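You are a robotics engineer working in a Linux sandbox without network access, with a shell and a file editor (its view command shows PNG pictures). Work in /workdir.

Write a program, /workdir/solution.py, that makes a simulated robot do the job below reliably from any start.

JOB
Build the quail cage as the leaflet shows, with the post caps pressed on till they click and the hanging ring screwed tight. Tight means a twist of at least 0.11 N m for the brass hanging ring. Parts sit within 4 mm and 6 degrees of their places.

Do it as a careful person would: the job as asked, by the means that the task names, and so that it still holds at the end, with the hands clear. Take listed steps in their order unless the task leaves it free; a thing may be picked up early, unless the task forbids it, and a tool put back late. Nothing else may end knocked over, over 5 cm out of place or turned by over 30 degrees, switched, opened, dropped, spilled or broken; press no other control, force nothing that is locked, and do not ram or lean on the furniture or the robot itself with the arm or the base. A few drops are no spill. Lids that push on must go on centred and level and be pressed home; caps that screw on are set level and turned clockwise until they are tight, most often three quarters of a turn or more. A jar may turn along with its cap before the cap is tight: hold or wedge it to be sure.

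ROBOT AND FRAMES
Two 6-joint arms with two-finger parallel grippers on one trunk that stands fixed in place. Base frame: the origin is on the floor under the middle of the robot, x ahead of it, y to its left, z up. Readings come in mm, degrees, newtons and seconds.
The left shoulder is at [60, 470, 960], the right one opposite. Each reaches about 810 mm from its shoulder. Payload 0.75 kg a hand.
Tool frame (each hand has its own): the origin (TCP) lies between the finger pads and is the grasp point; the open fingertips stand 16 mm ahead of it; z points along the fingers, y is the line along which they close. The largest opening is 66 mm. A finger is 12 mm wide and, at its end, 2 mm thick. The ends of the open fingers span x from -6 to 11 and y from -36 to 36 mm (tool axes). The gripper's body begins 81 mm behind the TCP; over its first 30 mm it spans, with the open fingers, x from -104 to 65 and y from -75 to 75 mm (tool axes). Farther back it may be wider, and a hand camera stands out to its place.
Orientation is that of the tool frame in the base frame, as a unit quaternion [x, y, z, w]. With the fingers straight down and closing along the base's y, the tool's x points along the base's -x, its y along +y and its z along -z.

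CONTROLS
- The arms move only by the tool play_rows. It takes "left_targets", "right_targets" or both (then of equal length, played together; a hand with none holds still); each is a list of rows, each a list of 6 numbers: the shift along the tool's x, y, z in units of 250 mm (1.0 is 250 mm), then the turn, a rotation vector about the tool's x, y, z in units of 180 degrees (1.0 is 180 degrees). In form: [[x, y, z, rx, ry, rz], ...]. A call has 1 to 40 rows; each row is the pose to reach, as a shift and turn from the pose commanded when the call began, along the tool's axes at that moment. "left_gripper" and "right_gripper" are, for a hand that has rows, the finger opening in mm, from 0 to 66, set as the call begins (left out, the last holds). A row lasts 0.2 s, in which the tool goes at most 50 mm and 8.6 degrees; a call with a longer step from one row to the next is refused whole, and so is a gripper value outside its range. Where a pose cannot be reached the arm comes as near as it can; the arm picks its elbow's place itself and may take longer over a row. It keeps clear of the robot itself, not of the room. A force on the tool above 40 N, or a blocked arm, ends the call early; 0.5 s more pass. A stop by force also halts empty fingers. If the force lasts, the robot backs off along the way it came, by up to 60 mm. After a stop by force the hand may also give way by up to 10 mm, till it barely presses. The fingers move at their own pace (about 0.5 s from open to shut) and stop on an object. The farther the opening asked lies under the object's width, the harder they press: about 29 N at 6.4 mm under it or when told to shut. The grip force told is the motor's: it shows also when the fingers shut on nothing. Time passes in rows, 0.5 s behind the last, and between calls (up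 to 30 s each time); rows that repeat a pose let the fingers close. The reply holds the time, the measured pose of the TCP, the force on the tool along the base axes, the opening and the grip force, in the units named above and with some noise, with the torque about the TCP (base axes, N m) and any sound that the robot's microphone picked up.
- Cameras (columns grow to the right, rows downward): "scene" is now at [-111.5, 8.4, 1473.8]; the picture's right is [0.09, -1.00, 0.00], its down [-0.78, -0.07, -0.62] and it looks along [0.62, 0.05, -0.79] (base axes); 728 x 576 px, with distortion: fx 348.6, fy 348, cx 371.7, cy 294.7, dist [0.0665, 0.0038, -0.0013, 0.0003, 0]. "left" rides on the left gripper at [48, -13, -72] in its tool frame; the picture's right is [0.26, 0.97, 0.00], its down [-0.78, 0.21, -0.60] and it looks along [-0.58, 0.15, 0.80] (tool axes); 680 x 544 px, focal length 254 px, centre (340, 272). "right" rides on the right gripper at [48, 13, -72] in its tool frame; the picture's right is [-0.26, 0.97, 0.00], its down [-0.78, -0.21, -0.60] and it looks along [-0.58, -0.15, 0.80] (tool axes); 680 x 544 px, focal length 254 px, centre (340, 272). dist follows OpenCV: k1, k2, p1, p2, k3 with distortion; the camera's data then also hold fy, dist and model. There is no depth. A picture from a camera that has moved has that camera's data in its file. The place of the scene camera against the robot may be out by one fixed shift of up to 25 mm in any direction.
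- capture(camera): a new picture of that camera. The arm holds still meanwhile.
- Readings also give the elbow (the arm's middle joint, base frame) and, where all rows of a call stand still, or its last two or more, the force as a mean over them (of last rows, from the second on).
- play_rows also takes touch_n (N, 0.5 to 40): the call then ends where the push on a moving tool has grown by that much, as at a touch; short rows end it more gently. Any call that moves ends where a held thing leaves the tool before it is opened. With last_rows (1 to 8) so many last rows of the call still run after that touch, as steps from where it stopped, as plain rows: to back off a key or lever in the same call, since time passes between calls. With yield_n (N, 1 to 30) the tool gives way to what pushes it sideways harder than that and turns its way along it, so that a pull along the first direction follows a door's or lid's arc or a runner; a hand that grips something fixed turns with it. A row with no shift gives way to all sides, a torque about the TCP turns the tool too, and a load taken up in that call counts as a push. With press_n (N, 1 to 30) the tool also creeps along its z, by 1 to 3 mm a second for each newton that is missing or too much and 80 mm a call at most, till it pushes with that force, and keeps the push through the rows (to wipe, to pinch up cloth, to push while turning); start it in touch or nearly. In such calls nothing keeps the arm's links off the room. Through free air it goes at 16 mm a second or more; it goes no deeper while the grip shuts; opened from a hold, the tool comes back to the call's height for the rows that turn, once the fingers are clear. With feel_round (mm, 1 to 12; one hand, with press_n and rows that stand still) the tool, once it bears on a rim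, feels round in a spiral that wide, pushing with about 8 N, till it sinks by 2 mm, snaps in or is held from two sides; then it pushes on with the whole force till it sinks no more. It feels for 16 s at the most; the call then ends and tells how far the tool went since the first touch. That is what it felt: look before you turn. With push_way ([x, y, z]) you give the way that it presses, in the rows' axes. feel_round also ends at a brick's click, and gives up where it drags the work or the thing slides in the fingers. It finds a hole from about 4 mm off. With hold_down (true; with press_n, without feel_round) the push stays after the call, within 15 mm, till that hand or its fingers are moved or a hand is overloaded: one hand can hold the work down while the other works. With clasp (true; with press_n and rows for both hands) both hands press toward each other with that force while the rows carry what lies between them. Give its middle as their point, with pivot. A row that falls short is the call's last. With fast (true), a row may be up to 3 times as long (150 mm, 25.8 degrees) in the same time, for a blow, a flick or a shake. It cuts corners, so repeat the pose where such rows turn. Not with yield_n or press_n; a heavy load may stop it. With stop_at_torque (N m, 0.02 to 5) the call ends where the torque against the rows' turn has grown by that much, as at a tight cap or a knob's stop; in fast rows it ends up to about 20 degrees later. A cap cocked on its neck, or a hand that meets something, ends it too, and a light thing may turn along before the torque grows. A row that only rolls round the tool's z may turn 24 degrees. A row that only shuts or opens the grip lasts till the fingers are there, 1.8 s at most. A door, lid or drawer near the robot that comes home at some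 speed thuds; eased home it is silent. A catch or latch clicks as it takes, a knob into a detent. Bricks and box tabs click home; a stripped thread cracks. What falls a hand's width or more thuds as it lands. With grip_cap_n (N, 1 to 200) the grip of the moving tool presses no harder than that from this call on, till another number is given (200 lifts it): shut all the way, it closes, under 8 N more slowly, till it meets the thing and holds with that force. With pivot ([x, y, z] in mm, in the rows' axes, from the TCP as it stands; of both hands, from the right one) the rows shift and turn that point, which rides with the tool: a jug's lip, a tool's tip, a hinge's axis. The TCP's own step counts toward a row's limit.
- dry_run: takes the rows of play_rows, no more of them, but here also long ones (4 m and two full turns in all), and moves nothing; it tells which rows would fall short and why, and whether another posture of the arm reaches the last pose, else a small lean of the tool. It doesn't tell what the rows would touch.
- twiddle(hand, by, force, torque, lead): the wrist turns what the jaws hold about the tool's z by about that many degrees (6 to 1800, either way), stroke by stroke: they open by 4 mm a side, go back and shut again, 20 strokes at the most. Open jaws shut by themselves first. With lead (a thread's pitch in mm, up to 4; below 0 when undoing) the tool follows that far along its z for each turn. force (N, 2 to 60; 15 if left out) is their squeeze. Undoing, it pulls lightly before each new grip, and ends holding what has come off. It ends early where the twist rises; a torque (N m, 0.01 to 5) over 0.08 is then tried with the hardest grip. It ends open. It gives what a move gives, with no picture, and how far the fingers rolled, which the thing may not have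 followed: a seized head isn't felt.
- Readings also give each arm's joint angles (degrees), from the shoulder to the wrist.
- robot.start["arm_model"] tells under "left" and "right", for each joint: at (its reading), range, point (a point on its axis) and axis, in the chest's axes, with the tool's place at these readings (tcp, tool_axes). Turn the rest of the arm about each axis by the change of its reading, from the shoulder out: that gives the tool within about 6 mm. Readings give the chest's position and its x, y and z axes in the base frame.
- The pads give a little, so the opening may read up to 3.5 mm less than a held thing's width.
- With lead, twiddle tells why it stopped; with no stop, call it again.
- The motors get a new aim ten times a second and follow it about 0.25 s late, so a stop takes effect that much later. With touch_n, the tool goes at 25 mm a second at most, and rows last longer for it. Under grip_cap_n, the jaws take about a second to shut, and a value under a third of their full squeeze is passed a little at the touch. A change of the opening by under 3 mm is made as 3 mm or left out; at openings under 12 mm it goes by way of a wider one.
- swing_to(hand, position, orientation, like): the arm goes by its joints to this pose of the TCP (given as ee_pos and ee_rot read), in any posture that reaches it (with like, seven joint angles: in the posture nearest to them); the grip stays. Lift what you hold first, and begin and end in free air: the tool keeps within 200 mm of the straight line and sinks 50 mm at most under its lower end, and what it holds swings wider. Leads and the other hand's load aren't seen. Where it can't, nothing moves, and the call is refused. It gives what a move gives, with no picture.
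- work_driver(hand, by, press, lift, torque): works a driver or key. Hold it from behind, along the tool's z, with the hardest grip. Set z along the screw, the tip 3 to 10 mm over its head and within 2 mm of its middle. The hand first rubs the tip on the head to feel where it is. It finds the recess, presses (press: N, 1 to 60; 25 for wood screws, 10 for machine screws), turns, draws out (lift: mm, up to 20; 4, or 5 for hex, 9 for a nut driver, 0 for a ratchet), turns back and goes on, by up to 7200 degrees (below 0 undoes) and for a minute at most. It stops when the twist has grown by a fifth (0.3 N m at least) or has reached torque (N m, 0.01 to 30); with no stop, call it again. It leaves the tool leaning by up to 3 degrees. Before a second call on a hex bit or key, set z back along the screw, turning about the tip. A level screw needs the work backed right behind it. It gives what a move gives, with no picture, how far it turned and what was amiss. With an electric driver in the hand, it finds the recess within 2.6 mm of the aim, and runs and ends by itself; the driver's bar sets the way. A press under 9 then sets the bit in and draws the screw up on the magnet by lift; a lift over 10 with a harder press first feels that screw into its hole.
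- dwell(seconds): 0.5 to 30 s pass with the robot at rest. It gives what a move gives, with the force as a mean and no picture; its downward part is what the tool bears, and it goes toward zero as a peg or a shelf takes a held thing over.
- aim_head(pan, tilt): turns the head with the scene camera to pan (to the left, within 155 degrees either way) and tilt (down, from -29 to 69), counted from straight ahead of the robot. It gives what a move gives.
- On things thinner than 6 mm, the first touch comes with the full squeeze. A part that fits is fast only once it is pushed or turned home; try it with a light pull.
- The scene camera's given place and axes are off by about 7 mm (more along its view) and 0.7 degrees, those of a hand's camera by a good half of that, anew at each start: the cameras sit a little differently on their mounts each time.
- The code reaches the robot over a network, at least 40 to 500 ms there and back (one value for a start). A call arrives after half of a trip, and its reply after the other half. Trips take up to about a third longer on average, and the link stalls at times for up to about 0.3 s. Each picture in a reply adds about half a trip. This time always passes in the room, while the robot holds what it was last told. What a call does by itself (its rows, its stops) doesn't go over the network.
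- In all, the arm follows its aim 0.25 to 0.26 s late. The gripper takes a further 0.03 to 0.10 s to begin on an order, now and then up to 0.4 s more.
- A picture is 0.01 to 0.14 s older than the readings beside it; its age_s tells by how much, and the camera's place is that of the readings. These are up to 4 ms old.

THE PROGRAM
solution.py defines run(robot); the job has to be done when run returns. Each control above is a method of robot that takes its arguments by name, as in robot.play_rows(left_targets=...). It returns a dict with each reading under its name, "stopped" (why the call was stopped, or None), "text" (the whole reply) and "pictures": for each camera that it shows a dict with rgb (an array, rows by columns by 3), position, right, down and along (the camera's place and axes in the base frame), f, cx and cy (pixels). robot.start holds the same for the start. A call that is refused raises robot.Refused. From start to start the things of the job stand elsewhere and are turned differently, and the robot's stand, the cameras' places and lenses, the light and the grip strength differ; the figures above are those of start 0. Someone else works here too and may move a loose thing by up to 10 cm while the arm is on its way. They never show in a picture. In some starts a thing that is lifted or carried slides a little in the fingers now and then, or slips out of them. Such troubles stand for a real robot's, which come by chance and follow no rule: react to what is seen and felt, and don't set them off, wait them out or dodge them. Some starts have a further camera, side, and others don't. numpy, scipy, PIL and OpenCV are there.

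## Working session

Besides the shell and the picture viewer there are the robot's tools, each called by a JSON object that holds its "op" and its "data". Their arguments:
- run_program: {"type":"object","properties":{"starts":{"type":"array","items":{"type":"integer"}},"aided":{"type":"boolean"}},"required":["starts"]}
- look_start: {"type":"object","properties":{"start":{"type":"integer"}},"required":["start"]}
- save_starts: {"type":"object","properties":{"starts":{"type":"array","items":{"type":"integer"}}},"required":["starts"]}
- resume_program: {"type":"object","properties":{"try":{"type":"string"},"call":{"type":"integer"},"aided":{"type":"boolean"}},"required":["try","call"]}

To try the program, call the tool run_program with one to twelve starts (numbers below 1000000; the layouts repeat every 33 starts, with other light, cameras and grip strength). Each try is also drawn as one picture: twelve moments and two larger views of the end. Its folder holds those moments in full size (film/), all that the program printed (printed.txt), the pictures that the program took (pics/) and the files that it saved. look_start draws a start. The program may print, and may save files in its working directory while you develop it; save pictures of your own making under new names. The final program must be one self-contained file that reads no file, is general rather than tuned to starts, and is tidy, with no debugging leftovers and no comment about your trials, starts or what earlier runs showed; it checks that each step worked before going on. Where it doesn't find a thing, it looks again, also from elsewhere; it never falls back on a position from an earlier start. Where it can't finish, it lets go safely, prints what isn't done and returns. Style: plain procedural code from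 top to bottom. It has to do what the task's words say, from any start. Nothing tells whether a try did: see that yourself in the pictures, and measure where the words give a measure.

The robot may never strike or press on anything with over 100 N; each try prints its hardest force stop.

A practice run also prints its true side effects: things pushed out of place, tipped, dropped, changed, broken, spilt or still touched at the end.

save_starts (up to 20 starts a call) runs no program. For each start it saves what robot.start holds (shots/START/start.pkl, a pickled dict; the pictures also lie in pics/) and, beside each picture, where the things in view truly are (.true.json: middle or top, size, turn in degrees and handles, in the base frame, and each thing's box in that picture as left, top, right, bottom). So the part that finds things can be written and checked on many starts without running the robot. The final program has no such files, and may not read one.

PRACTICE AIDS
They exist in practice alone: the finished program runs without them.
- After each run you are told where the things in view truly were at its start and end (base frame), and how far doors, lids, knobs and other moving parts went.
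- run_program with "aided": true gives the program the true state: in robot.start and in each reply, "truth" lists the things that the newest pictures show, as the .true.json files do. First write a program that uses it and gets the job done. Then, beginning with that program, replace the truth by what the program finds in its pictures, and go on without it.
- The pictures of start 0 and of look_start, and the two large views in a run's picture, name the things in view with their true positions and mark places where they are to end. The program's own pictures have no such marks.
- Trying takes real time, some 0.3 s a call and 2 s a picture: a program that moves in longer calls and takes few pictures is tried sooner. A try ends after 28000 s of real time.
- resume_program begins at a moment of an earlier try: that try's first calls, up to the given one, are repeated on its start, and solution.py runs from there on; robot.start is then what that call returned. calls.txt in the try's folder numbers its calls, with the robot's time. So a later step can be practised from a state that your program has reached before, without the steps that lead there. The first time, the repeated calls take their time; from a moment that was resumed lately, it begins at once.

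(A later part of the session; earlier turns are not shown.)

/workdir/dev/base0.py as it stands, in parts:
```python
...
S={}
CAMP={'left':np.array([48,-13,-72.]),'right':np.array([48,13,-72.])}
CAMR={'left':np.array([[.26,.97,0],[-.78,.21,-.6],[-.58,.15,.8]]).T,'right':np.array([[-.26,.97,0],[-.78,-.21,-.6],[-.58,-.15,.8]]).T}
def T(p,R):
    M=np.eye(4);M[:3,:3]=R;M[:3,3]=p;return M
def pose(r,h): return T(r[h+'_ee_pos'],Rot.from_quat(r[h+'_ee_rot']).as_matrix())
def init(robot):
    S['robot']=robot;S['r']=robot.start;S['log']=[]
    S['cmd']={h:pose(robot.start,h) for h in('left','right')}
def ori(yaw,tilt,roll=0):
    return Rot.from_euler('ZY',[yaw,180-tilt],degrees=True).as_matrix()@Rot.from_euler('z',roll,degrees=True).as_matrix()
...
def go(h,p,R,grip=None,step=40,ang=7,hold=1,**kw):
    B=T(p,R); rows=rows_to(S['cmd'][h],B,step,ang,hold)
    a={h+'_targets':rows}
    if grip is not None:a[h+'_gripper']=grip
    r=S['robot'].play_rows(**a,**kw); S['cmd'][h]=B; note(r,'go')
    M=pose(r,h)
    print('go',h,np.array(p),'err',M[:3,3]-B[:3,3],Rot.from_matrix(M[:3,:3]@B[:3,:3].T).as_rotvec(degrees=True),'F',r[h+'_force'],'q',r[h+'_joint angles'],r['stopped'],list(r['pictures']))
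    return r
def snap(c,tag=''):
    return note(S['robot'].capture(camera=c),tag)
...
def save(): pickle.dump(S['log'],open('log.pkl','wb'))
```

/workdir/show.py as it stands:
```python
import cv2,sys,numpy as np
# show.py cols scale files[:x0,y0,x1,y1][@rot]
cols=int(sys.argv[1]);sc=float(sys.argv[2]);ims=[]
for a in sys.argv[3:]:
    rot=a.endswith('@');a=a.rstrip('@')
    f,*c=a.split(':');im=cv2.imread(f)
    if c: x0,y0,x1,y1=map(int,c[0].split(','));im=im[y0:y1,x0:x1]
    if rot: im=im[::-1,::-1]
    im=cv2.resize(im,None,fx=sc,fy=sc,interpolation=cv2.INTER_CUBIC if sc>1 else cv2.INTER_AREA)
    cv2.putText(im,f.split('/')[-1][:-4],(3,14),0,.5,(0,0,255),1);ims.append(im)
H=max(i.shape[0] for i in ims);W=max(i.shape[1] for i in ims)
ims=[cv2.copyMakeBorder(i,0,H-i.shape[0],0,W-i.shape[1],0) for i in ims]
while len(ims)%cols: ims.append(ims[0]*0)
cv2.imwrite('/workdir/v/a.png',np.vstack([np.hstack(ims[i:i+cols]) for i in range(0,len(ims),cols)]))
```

View /workdir/v/a.png

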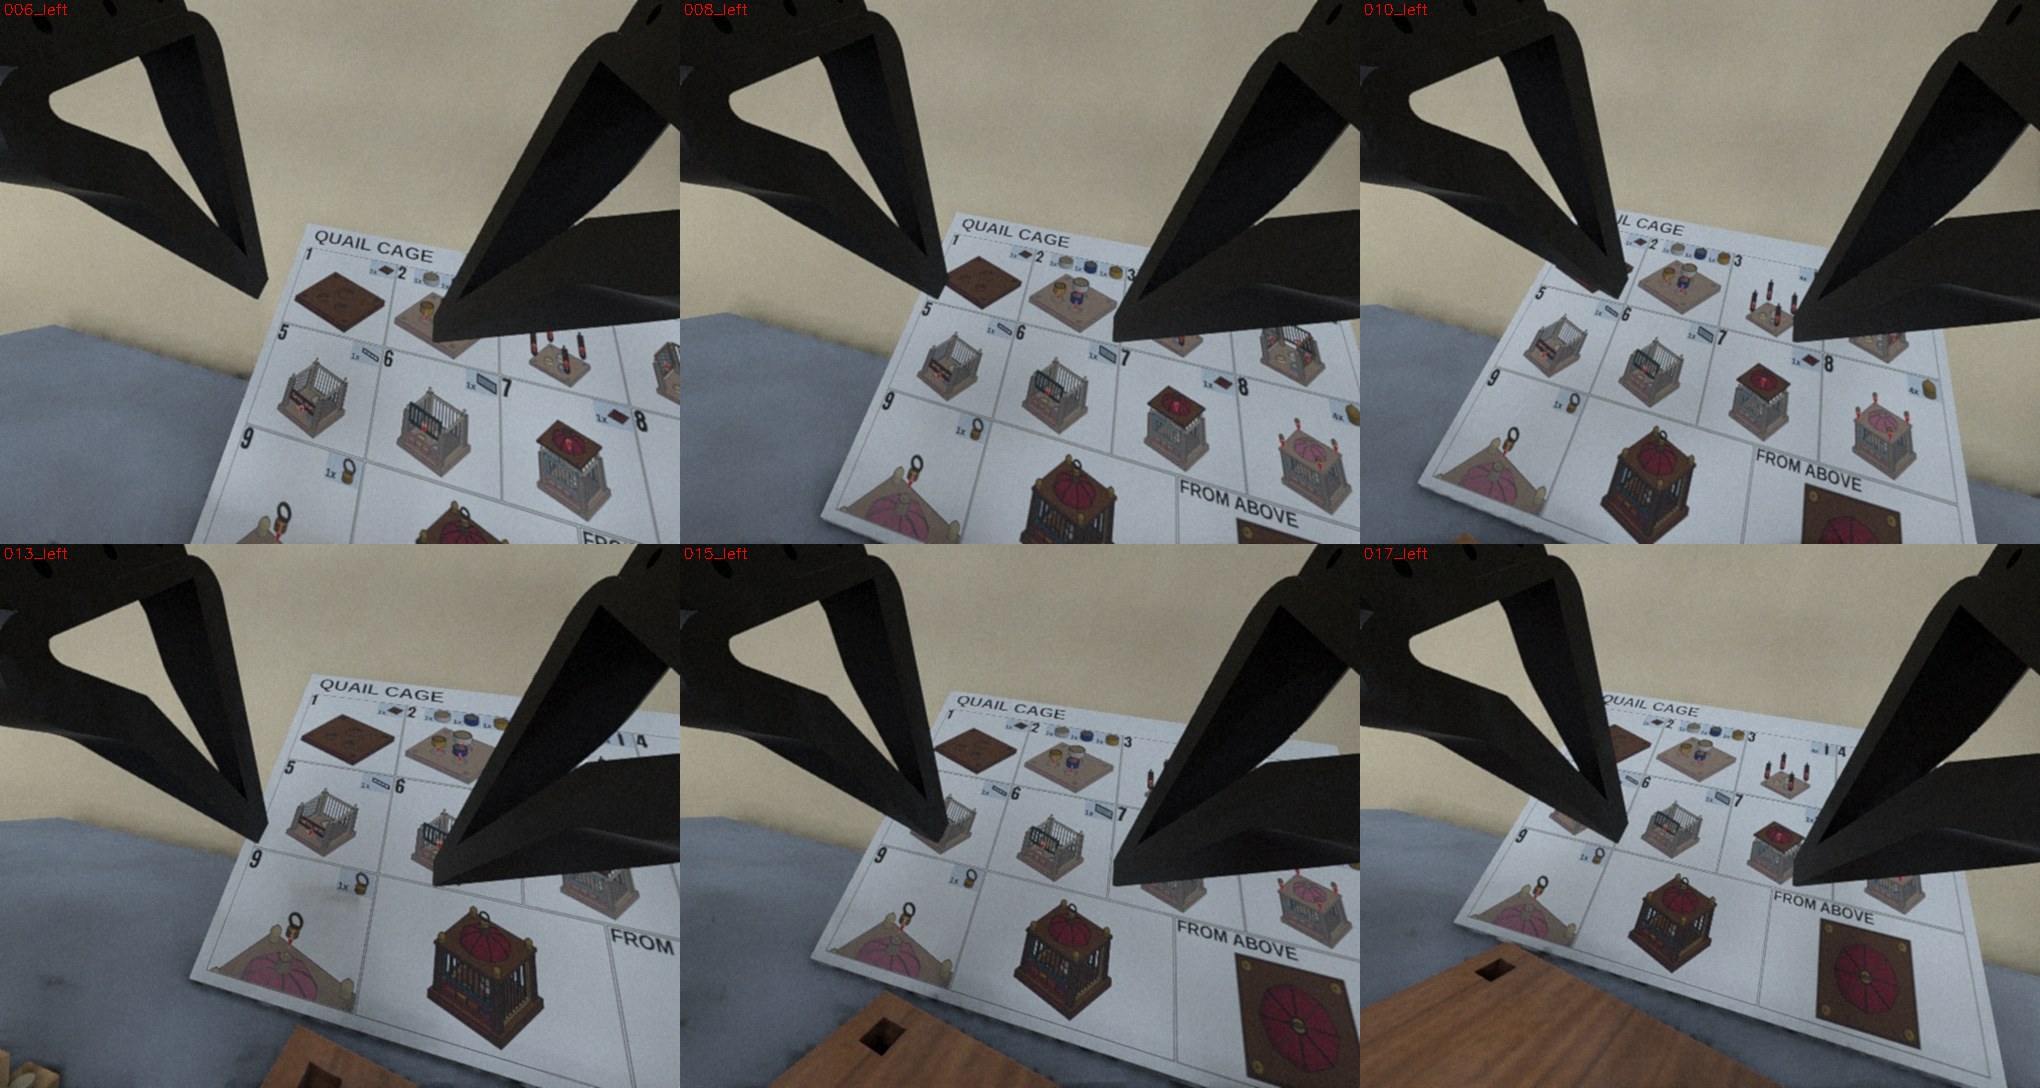

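```bash
cd /workdir; P=runs/004_start0/pics; python3 show.py 3 4.5 $P/013_left.png:150,290,290,400@ $P/008_left.png:215,195,355,305@ $P/006_left.png:290,90,430,200@ $P/013_left.png:115,30,265,190@ $P/008_left.png:10,135,150,245@ $P/010_left.png:190,190,330,300@
```

```text
(no output)
```

View /workdir/v/a.png

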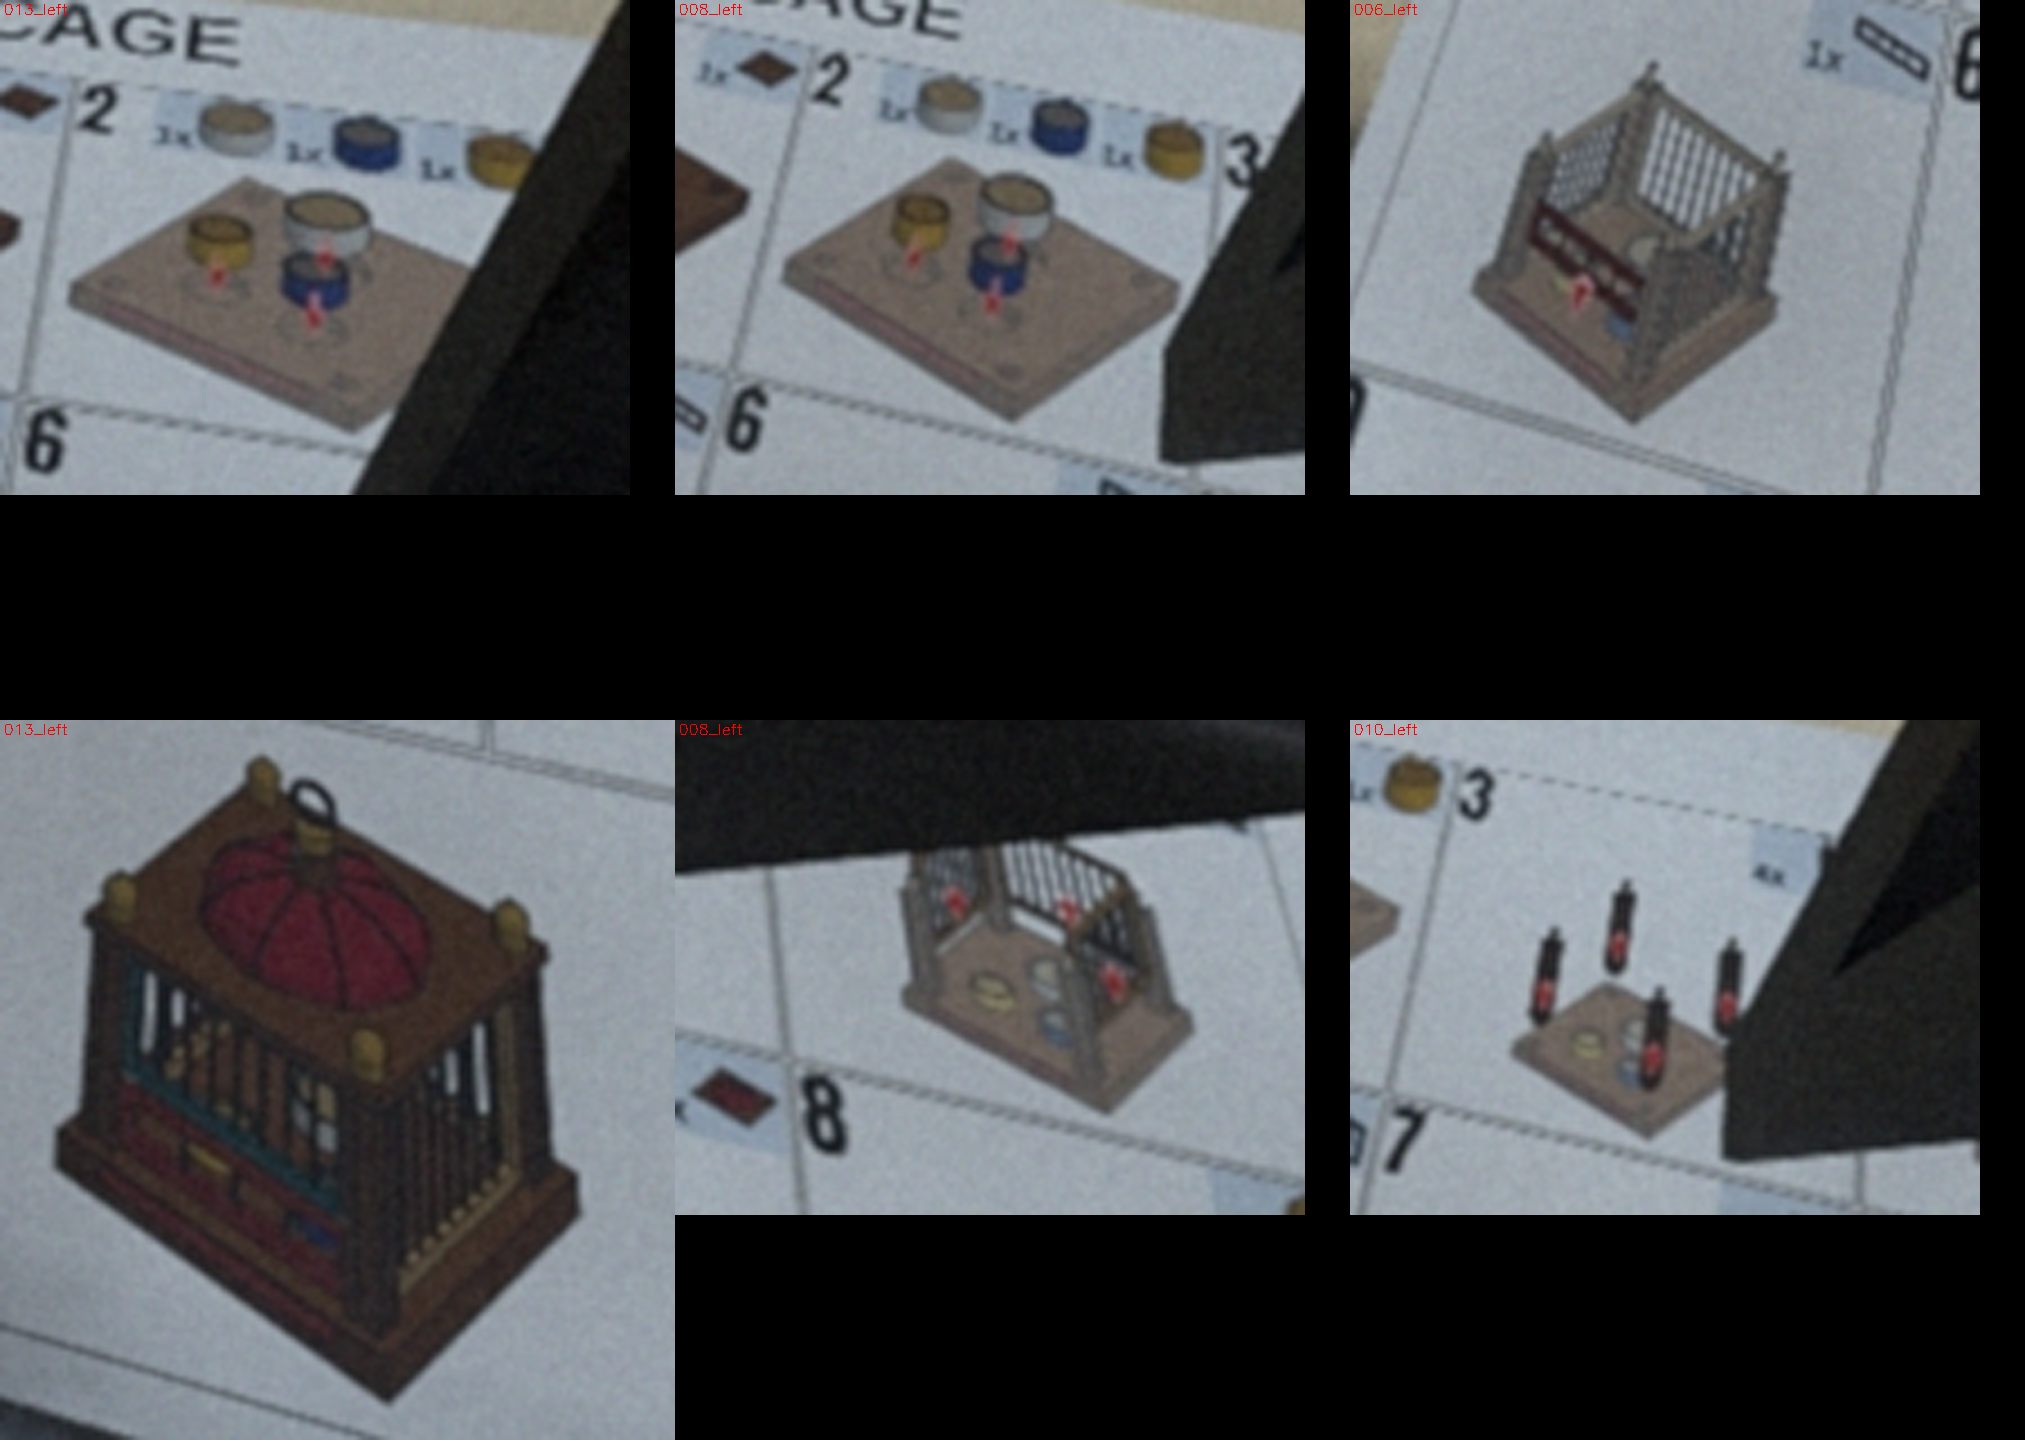

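```bash
cd /workdir; cat >> dev/base0.py <<'E'
SG={'left':-1,'right':1}
LO=np.array([-175,-104,2,-175,-105,-175.]);HI=np.array([175,70,178,175,126,175.])
L1=np.hypot(300,60);L2=300.;L3=199.8;A1=np.degrees(np.arctan2(60,300))
def Rr(ax,a): return Rot.from_euler(ax,a,degrees=True).as_matrix()
def fk(h,q):
    s=SG[h];R=Rr('z',s*q[0]);p=np.array([60,-s*470,960.])
    R=R@Rr('y',q[1]);p=p+R@[60,0,300]
    R=R@Rr('y',q[2]-90);p=p+R@[L2,0,0]
    R=R@Rr('x',s*q[3])@Rr('y',q[4])@Rr('x',s*q[5]);p=p+R@[L3,0,0]
    return T(p,R@Rr('y',90))
def ik(h,M):
    s=SG[h];w=M[:3,3]-L3*M[:3,2]-[60,-s*470,960];d=np.linalg.norm(w)
    if d>L1+L2-1 or d<120:return []
    az=np.degrees(np.arctan2(w[1],w[0]));el=np.degrees(np.arcsin(w[2]/d))
    a=np.degrees(np.arccos((L1**2+d*d-L2**2)/(2*L1*d)));b=np.degrees(np.arccos((L2**2+d*d-L1**2)/(2*L2*d)))
    q2=90-el-a-A1;pitch=b-el;q4=pitch+90-q2
    W=(Rr('z',az)@Rr('y',pitch)).T@M[:3,:3]@Rr('y',-90)
    e=Rot.from_matrix(W).as_euler('XYX',degrees=True);o=[]
    for r,p,t in (e,(e[0]+180,-e[1],e[2]+180)):
        q=np.array([s*az,q2,q4,s*r,p,s*t]);q=(q+180)%360-180
        if (q>LO+2).all() and (q<HI-2).all():o.append(q)
    return o
def joints(h): return np.delete(S['r'][h+'_joint angles'],2)
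def note(r,tag=''):
    if 'clock' in r:S['r']=r
    r=dict(r);r.pop('truth',None)
    S['log'].append((tag,{**S['r'],**r},{k:v.copy() for k,v in S['cmd'].items()}))
    return r
def jgo(h,q,grip=None):
    q0=min(ik(h,S['cmd'][h]),key=lambda x:abs(x-joints(h)).sum())
    n=1
    while True:
        Ms=[fk(h,q0+(q-q0)*k/n) for k in range(n+1)]
        Ds=[np.linalg.inv(a)@b for a,b in zip(Ms,Ms[1:])]
        if all(np.linalg.norm(D[:3,3])<45 and Rot.from_matrix(D[:3,:3]).magnitude()<np.radians(8) for D in Ds):break
        n+=1
    Ms=Ms[1:]+[Ms[-1]]
    while Ms:
        c,Ms=Ms[:18],Ms[18:];I=np.linalg.inv(S['cmd'][h])
        rows=[list(np.r_[(I@M)[:3,3]/250,Rot.from_matrix((I@M)[:3,:3]).as_rotvec()/np.pi]) for M in c]
        a={h+'_targets':rows}
        if grip is not None:a[h+'_gripper']=grip
        r=S['robot'].play_rows(**a);S['cmd'][h]=c[-1];note(r,'jgo')
        if r['stopped']:print('STOP',r['stopped'])
    print('jgo',h,S['cmd'][h][:3,3],'qerr',joints(h)-q,'q',q)
def lookq(h,cp,tg,zmin=0,q0=None):
    cp=np.array(cp,float);a=np.array(tg)-cp;a/=np.linalg.norm(a)
    x=np.cross(a,[0.3,0.9,0.1]);x/=np.linalg.norm(x);B=np.c_[x,np.cross(a,x),a]
    U,_,V=np.linalg.svd(CAMR[h]);C=U@V;best=[]
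    if q0 is None:q0=joints(h)
    for ro in range(0,360,10):
        R=B@Rr('z',ro)@C.T;M=T(cp-R@CAMP[h],R)
        pts=np.array([[x,y,z,1] for x in(-104,65) for y in(-75,75) for z in(-81,-130)]+[[0,36,16,1],[0,-36,16,1],[0,0,-200,1]])@M.T
        if pts[:,2].min()<zmin:continue
        for q in ik(h,M):
            if q[4]>10:best.append((abs(q-q0)@[1,1,1,1,1,.5],tuple(q)))
    return np.array(min(best)[1]) if best else None
def look(h,cp,tg,zmin=0):
    q=lookq(h,cp,tg,zmin)
    if q is None: print('no look',h,cp,tg);return
    jgo(h,q);return snap(h,'look')
E
cat > dev/e2.py <<'E'
def run(robot):
    init(robot)
    try:
        for cp,tg,z in (([440,150,1050],[541,92,763],930),([420,120,950],[541,92,763],800),([480,110,920],[541,92,763],800),([400,120,880],[500,92,763],790),
            ([300,280,1000],[290,280,740],900),([230,280,860],[290,280,740],770),([250,330,880],[420,350,790],780),([270,350,1000],[480,350,830],900),
            ([380,350,1020],[500,350,860],900),([280,250,1000],[480,350,830],900),([260,180,880],[370,170,750],780),([300,250,1050],[480,350,830],900)):
            look('left',cp,tg,z)
        go('left',[300,400,1050],ori(0,0))
        for cp,tg,z in (([420,-400,1050],[563,-320,780],900),([470,-350,950],[563,-320,790],830),([420,-330,880],[563,-320,790],780),([300,-260,1000],[330,-220,740],800),([260,-250,850],[330,-220,740],760),
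            ([260,-200,1000],[395,-90,860],800),([300,-160,930],[395,-90,880],780),([330,-130,1020],[400,-90,890],930),([380,-110,1030],[400,-90,890],930),([400,-220,1000],[450,-90,870],830),([400,-240,860],[430,-90,800],770),([300,-260,1050],[330,-220,740],800)):
            look('right',cp,tg,z)
        snap('scene')
    finally: save()
E
cat dev/base0.py dev/e2.py > solution.py; python3 -c "
from solution import *
d=pickle.load(open('shots/0/start.pkl','rb'))
for h in SG:
    q=np.array(np.delete(d['arm_model'][h]['at'],2));print(fk(h,q),pose(d,h),ik(h,fk(h,q)))
"
```

```text
[[  -1.      0.     -0.01  377.59]
 [   0.      1.      0.01  306.03]
 [   0.01    0.01   -1.   1012.56]
 [   0.      0.      0.      1.  ]] [[  -1.      0.     -0.01  377.3 ]
 [   0.      1.      0.01  306.2 ]
 [   0.01    0.01   -1.   1012.7 ]
 [   0.      0.      0.      1.  ]] [array([27.39,  0.57, 98.45, -0.15, 81.51, 27.26])]
[[  -1.     -0.     -0.03  370.97]
 [  -0.      1.      0.02 -658.93]
 [   0.03    0.02   -1.   1026.27]
 [   0.      0.      0.      1.  ]] [[  -1.      0.     -0.03  370.7 ]
 [  -0.      1.      0.02 -658.8 ]
 [   0.03    0.02   -1.   1026.4 ]
 [   0.      0.      0.      1.  ]] [array([-31.27,   2.42,  93.56,  -0.02,  86.06, -31.3 ])]
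```

{"op": "run_program", "data": {"starts": [0]}}

```text
start 0: the program ran to its end; ended at 58 s after 45 calls; force stops 0; side effects: none; picture: runs/005_start0/film.png
truly, at the start (base frame, mm): cage floor middle [541.0, 92.0, 748.0], turned -9.0 degrees; yellow seed cup middle [363.0, 134.0, 749.0], turned 20.0 degrees; blue grit cup middle [298.0, 376.0, 749.0], turned -2.0 degrees; white sand dish middle [373.0, 209.0, 749.0], turned 86.0 degrees; grooved corner post middle [395.0, -90.0, 828.0], turned -90.0 degrees; grooved corner post middle [460.0, -90.0, 828.0], turned -90.0 degrees; grooved corner post middle [525.0, -90.0, 828.0], turned -90.0 degrees; grooved corner post middle [590.0, -90.0, 828.0], turned -90.0 degrees; red feeding gate middle [360.0, 350.0, 762.0], turned -90.0 degrees; teal cage door middle [420.0, 350.0, 785.0], turned -90.0 degrees; barred wall panel middle [480.0, 350.0, 808.0], turned -90.0 degrees; barred wall panel middle [540.0, 350.0, 808.0], turned -90.0 degrees; barred wall panel middle [600.0, 350.0, 808.0], turned -90.0 degrees; domed cage roof middle [563.0, -320.0, 775.0], turned -174.0 degrees; brass post cap middle [351.0, -208.0, 744.0], turned -170.0 degrees; brass post cap middle [282.0, -237.0, 744.0], turned -149.0 degrees
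truly, at the end (base frame, mm): cage floor middle [541.0, 92.0, 748.0], turned -9.0 degrees; yellow seed cup middle [363.0, 134.0, 749.0], turned 20.0 degrees; blue grit cup middle [298.0, 376.0, 749.0], turned -2.0 degrees; white sand dish middle [373.0, 209.0, 749.0], turned 86.0 degrees; grooved corner post middle [395.0, -90.0, 828.0], turned -90.0 degrees; grooved corner post middle [460.0, -90.0, 828.0], turned -90.0 degrees; grooved corner post middle [525.0, -90.0, 828.0], turned -90.0 degrees; grooved corner post middle [590.0, -90.0, 828.0], turned -90.0 degrees; red feeding gate middle [360.0, 350.0, 762.0], turned -90.0 degrees; teal cage door middle [420.0, 350.0, 785.0], turned -90.0 degrees; barred wall panel middle [480.0, 350.0, 808.0], turned -90.0 degrees; barred wall panel middle [540.0, 350.0, 808.0], turned -90.0 degrees; barred wall panel middle [600.0, 350.0, 808.0], turned -90.0 degrees; domed cage roof middle [563.0, -320.0, 775.0], turned -174.0 degrees; brass post cap middle [351.0, -208.0, 744.0], turned -170.0 degrees; brass post cap middle [648.0, -105.0, 744.0], turned -107.0 degrees
9 40.43]
jgo left [453.63 105.13 812.48] qerr [-0.34  2.44 -0.91 -0.05  0.56  0.23] q [42.94 42.56 72.91 -0.35 59.14 15.57]
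no look left [300, 280, 1000] [290, 280, 740]
no look left [230, 280, 860] [290, 280, 740]
jgo left [325.89 341.83 838.08] qerr [-0.42  1.28 -0.95  0.02  0.17 -0.42] q [ 55.52  17.02 133.35 -56.52  61.63  49.62]
jgo left [337.72 353.18 944.67] qerr [ 0.49  1.01  0.46 -0.37  0.08  0.51] q [ 53.81  -0.11 130.24 -53.93  73.92   6.79]
jgo left [432.69 353.19 950.21] qerr [ 0.23 -0.59  0.59 -0.37  0.26  0.39] q [ 40.27  10.59 112.51 -53.63  70.64 -25.19]
jgo left [340.12 281.42 944.72] qerr [-0.14  1.48  0.11 -0.26  0.2  -0.31] q [ 45.14   2.22 112.29 -20.34  70.7   53.01]
jgo left [314.44 176.68 811.57] qerr [-0.11  0.12  0.05 -0.49  0.47  0.46] q [ 56.01  26.08 105.45 -16.31  56.93  26.94]
jgo left [349.67 279.88 984.45] qerr [ 0.41  1.51  0.29 -0.33 -0.09  0.05] q [ 42.29   8.09  97.01 -15.77  89.69  33.65]
go left [ 300  400 1050] err [ 3.3 -1.2 -2.6] [ 0.23 -0.11 -0.11] F [9.0, -3.2, 3.9] q [16.5, -19.9, 0.0, 112.8, -0.2, 87.1, 16.4] None []
jgo right [ 457.23 -379.23  973.58] qerr [-0.25 -0.27  0.18 -0.68  0.45  0.04] q [ 12.15  14.87  87.12   1.48  84.05 -27.64]
jgo right [ 510.81 -336.93  873.7 ] qerr [-0.08 -0.22  0.52 -0.82  0.16  0.2 ] q [ 15.38  31.92  79.68   2.62  73.74 -14.3 ]
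jgo right [ 492.18 -324.89  830.79] qerr [-0.19  1.76 -0.6  -1.28  0.59  0.6 ] q [ 19.09  20.54 112.2   -2.82  25.51   7.7 ]
jgo right [ 306.79 -246.1   913.87] qerr [ 0.07  1.53  0.53 -1.38 -0.44  0.43] q [ 25.33  12.77 109.67  29.58  78.94  14.07]
jgo right [ 303.52 -231.8   776.3 ] qerr [-0.43  0.24 -0.91 -1.01  0.64  0.67] q [ 44.33  21.96 121.11   0.11  39.06   5.33]
jgo right [ 311.2  -158.12  942.72] qerr [ 0.17  2.5   0.02 -1.72  0.12  1.14] q [ 50.03   2.5  111.48   2.92  50.58   0.76]
jgo right [ 363.52 -112.55  892.98] qerr [ 0.15  0.34 -0.47 -2.5   0.39  1.62] q [ 48.45  12.06 114.67   8.    21.01   0.68]
no look right [330, -130, 1020] [400, -90, 890]
jgo right [395.35 -98.45 944.63] qerr [ 0.04  0.53  0.61 -0.71  0.47  0.53] q [ 62.66  21.17  93.89 -48.59  58.13 -86.03]
jgo right [ 423.76 -162.67  938.31] qerr [ 0.54  2.21 -0.2  -1.61  0.27  0.7 ] q [ 43.16  15.09  95.7   -8.99  52.23 -53.9 ]
jgo right [ 414.75 -161.06  825.25] qerr [ 0.08  0.04 -0.59 -1.63 -0.17  0.73] q [ 26.62  30.96 101.29  49.73  50.27 -84.83]
jgo right [ 305.17 -248.73  963.38] qerr [-0.07  1.94 -0.05 -0.8  -0.51  0.24] q [ 27.77  10.76 101.35  24.1   91.31  14.16]
```

```bash
cd /workdir; P=runs/005_start0/pics; ls $P | grep png | tr '\n' ' '; python3 show.py 3 1 $(ls $P/*_left.png | tail -n +2 | head -9)
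```

```text
000_left.png 000_right.png 000_scene.png 002_left.png 004_left.png 007_left.png 009_left.png 012_left.png 014_left.png 016_left.png 019_left.png 021_left.png 023_left.png 027_right.png 029_right.png 032_right.png 034_right.png 037_right.png 039_right.png 041_right.png 045_right.png 047_right.png 050_right.png 052_right.png 053_scene.png 
```

View /workdir/v/a.png

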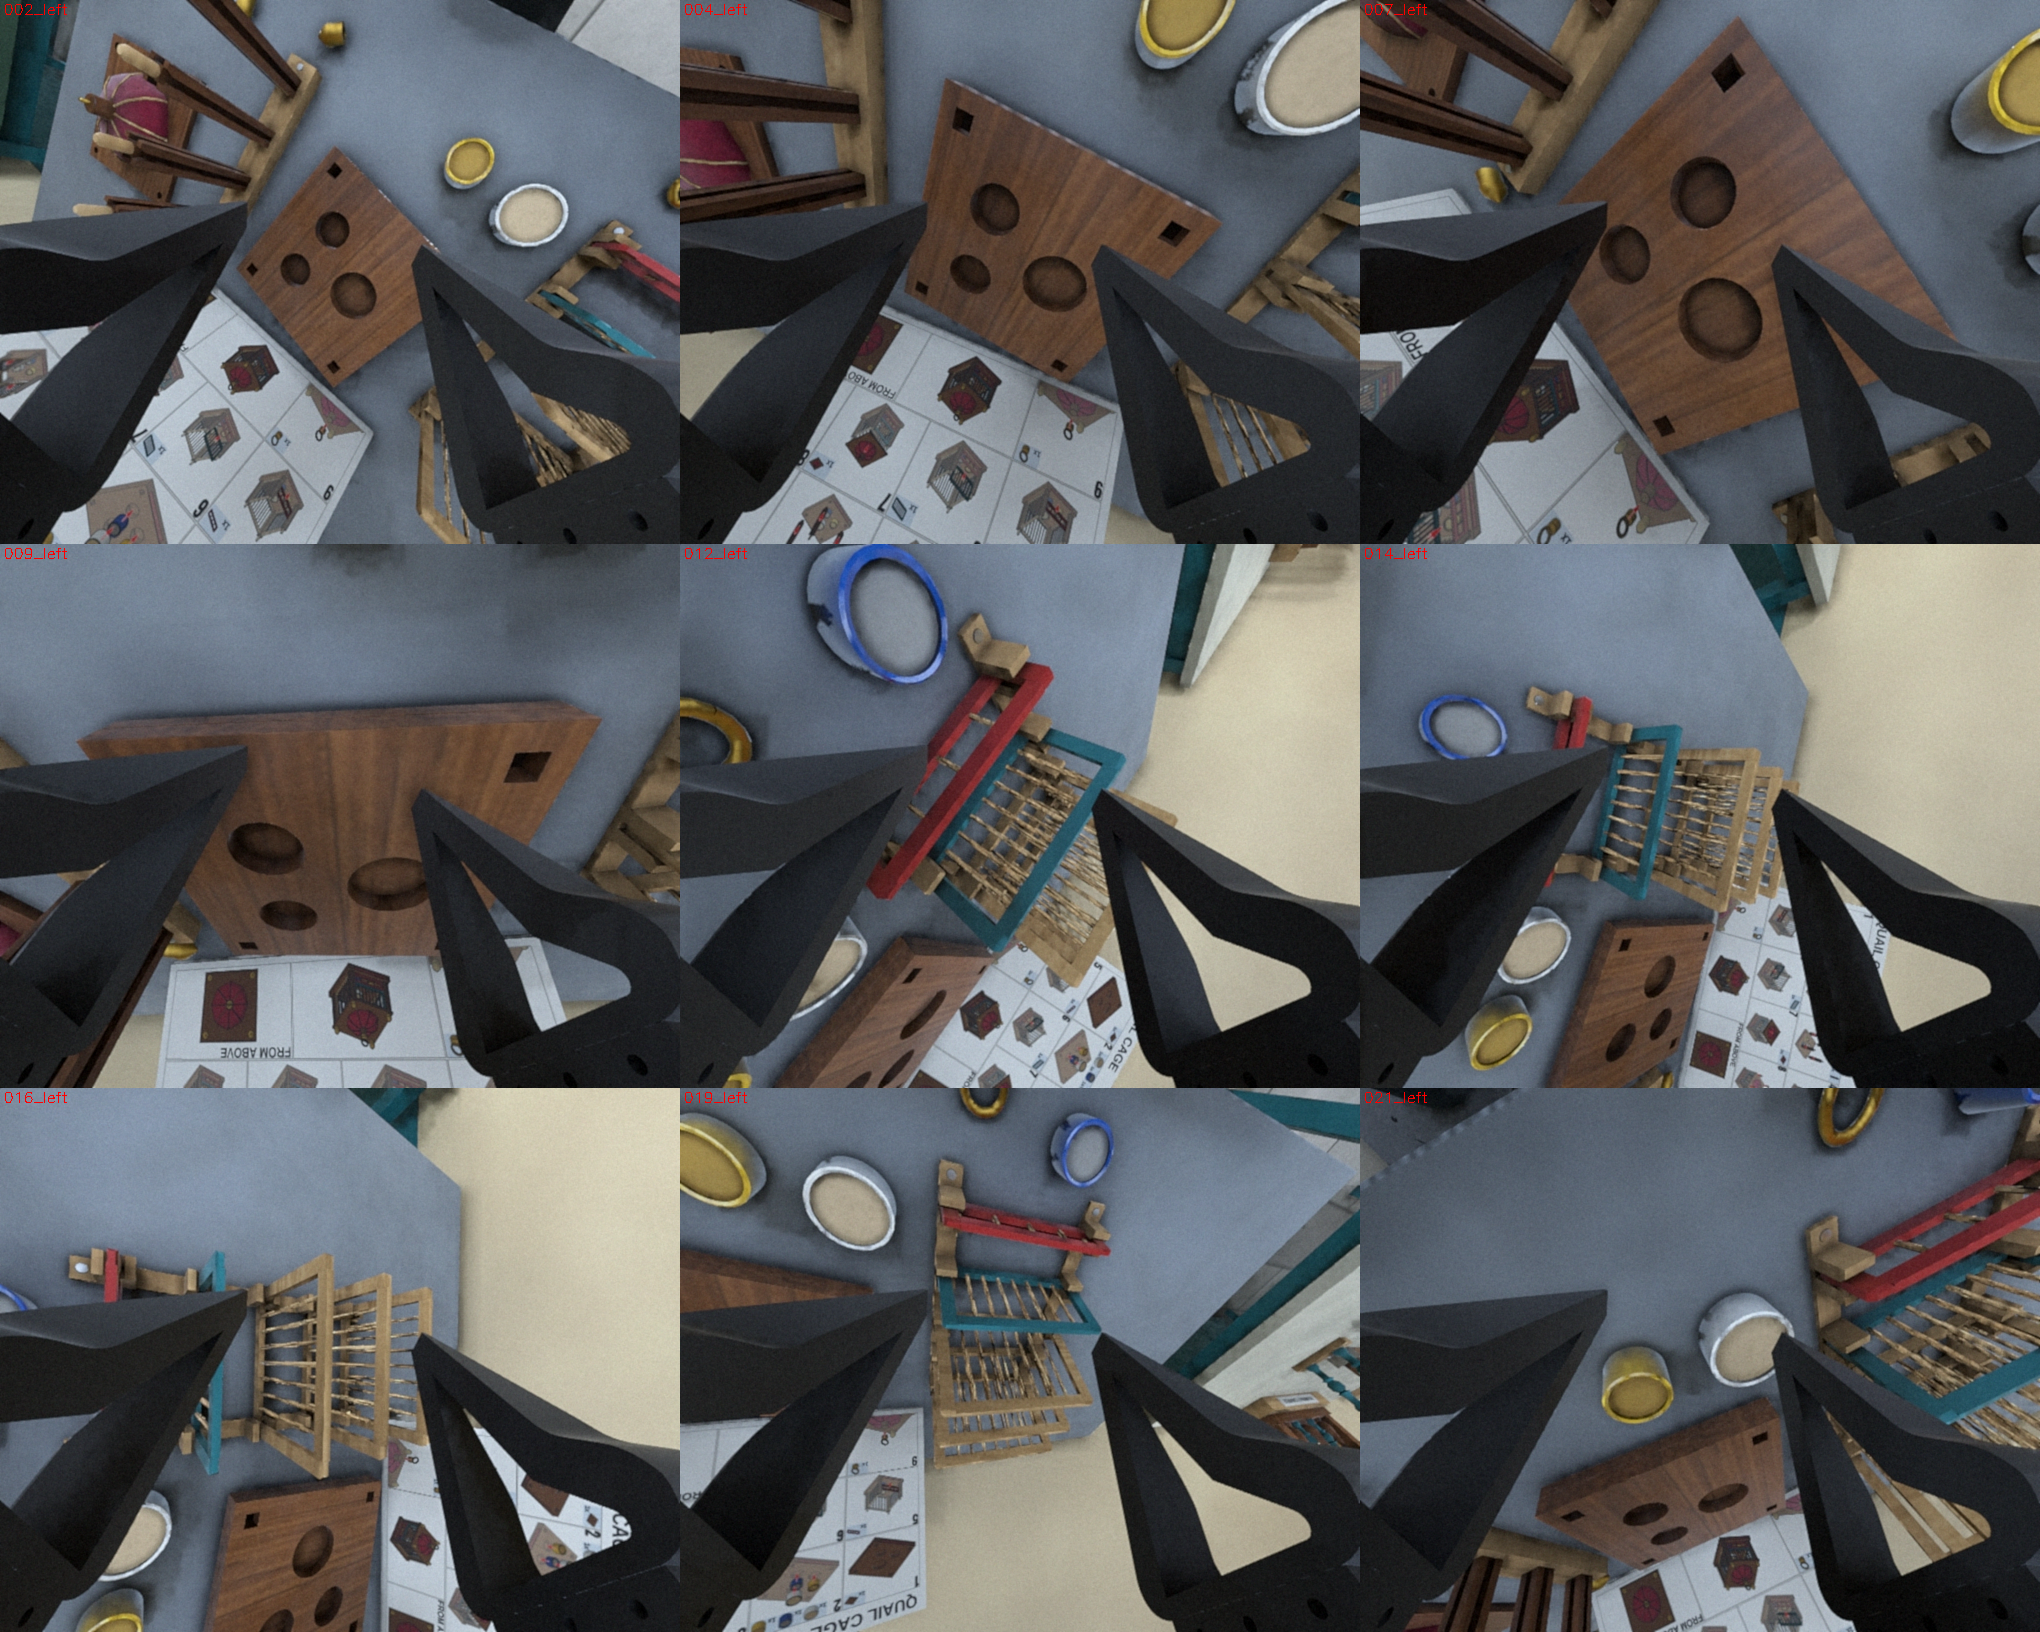

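```bash
cd /workdir; P=runs/005_start0/pics; python3 show.py 3 1 $(ls $P/*_right.png | tail -n +3 | head -9)
```

```text
(no output)
```

View /workdir/v/a.png

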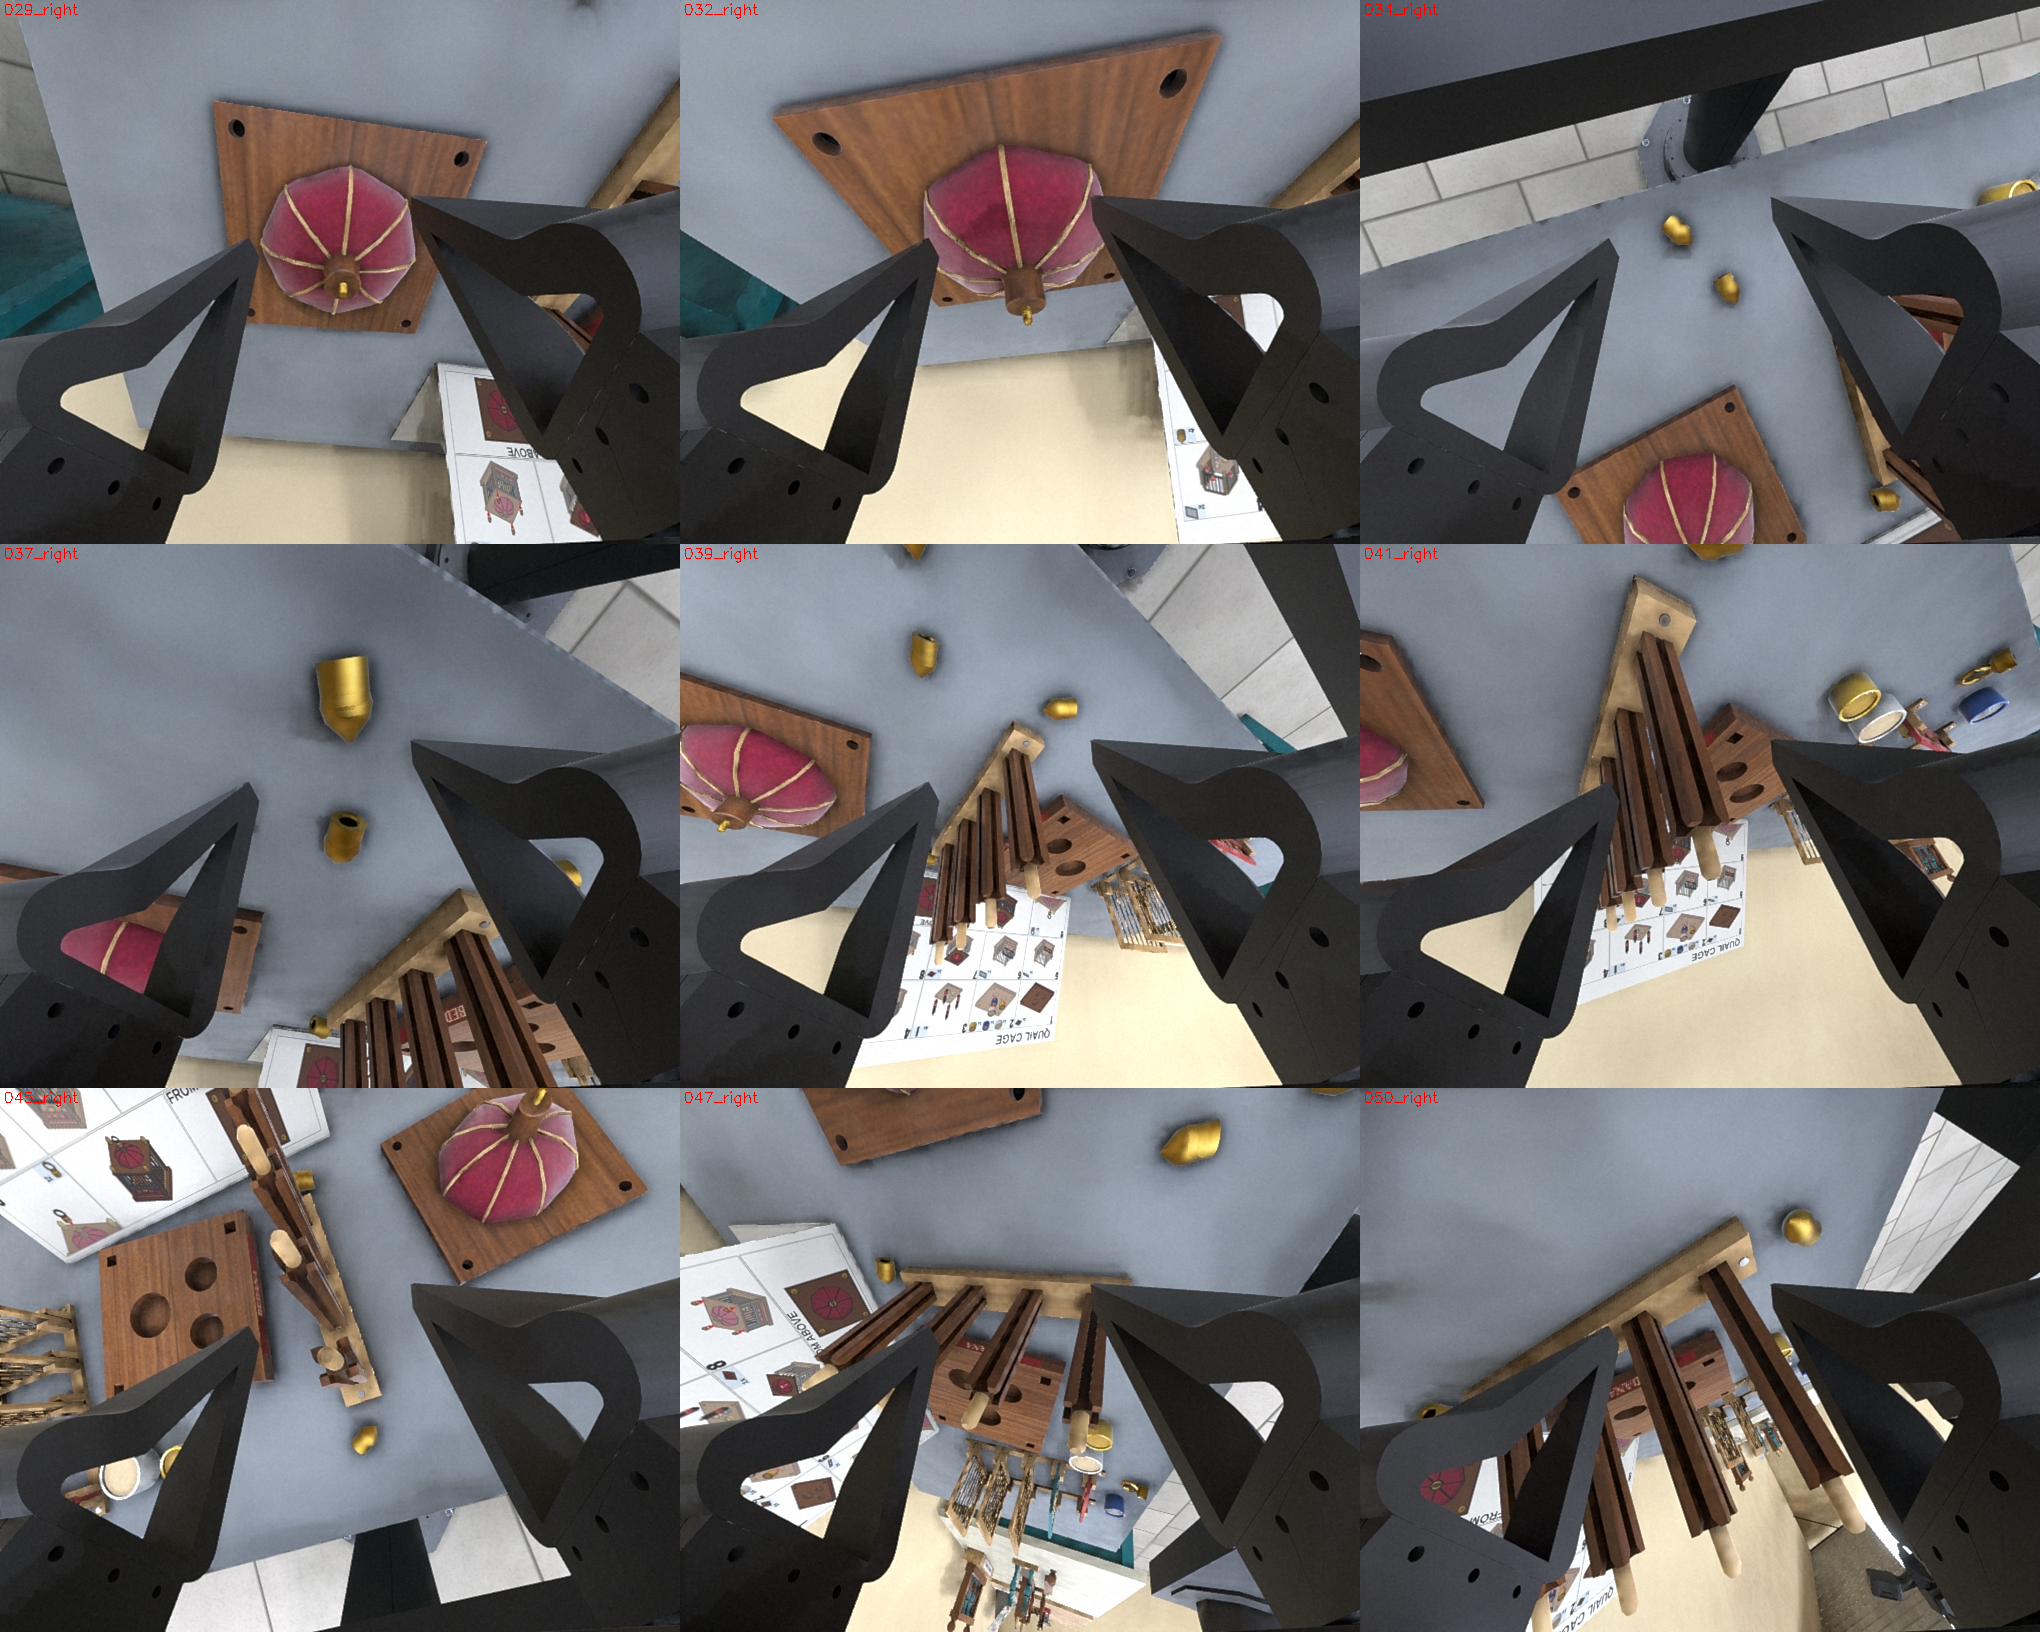

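```bash
cd /workdir; P=runs/005_start0/pics; python3 show.py 3 4 $P/045_right.png:250,180,410,340 $P/041_right.png:250,200,410,360 $P/050_right.png:270,350,430,510 $P/032_right.png:270,200,430,360 $P/037_right.png:270,80,430,240 $P/041_right.png:520,50,680,210 
```

```text
(no output)
```

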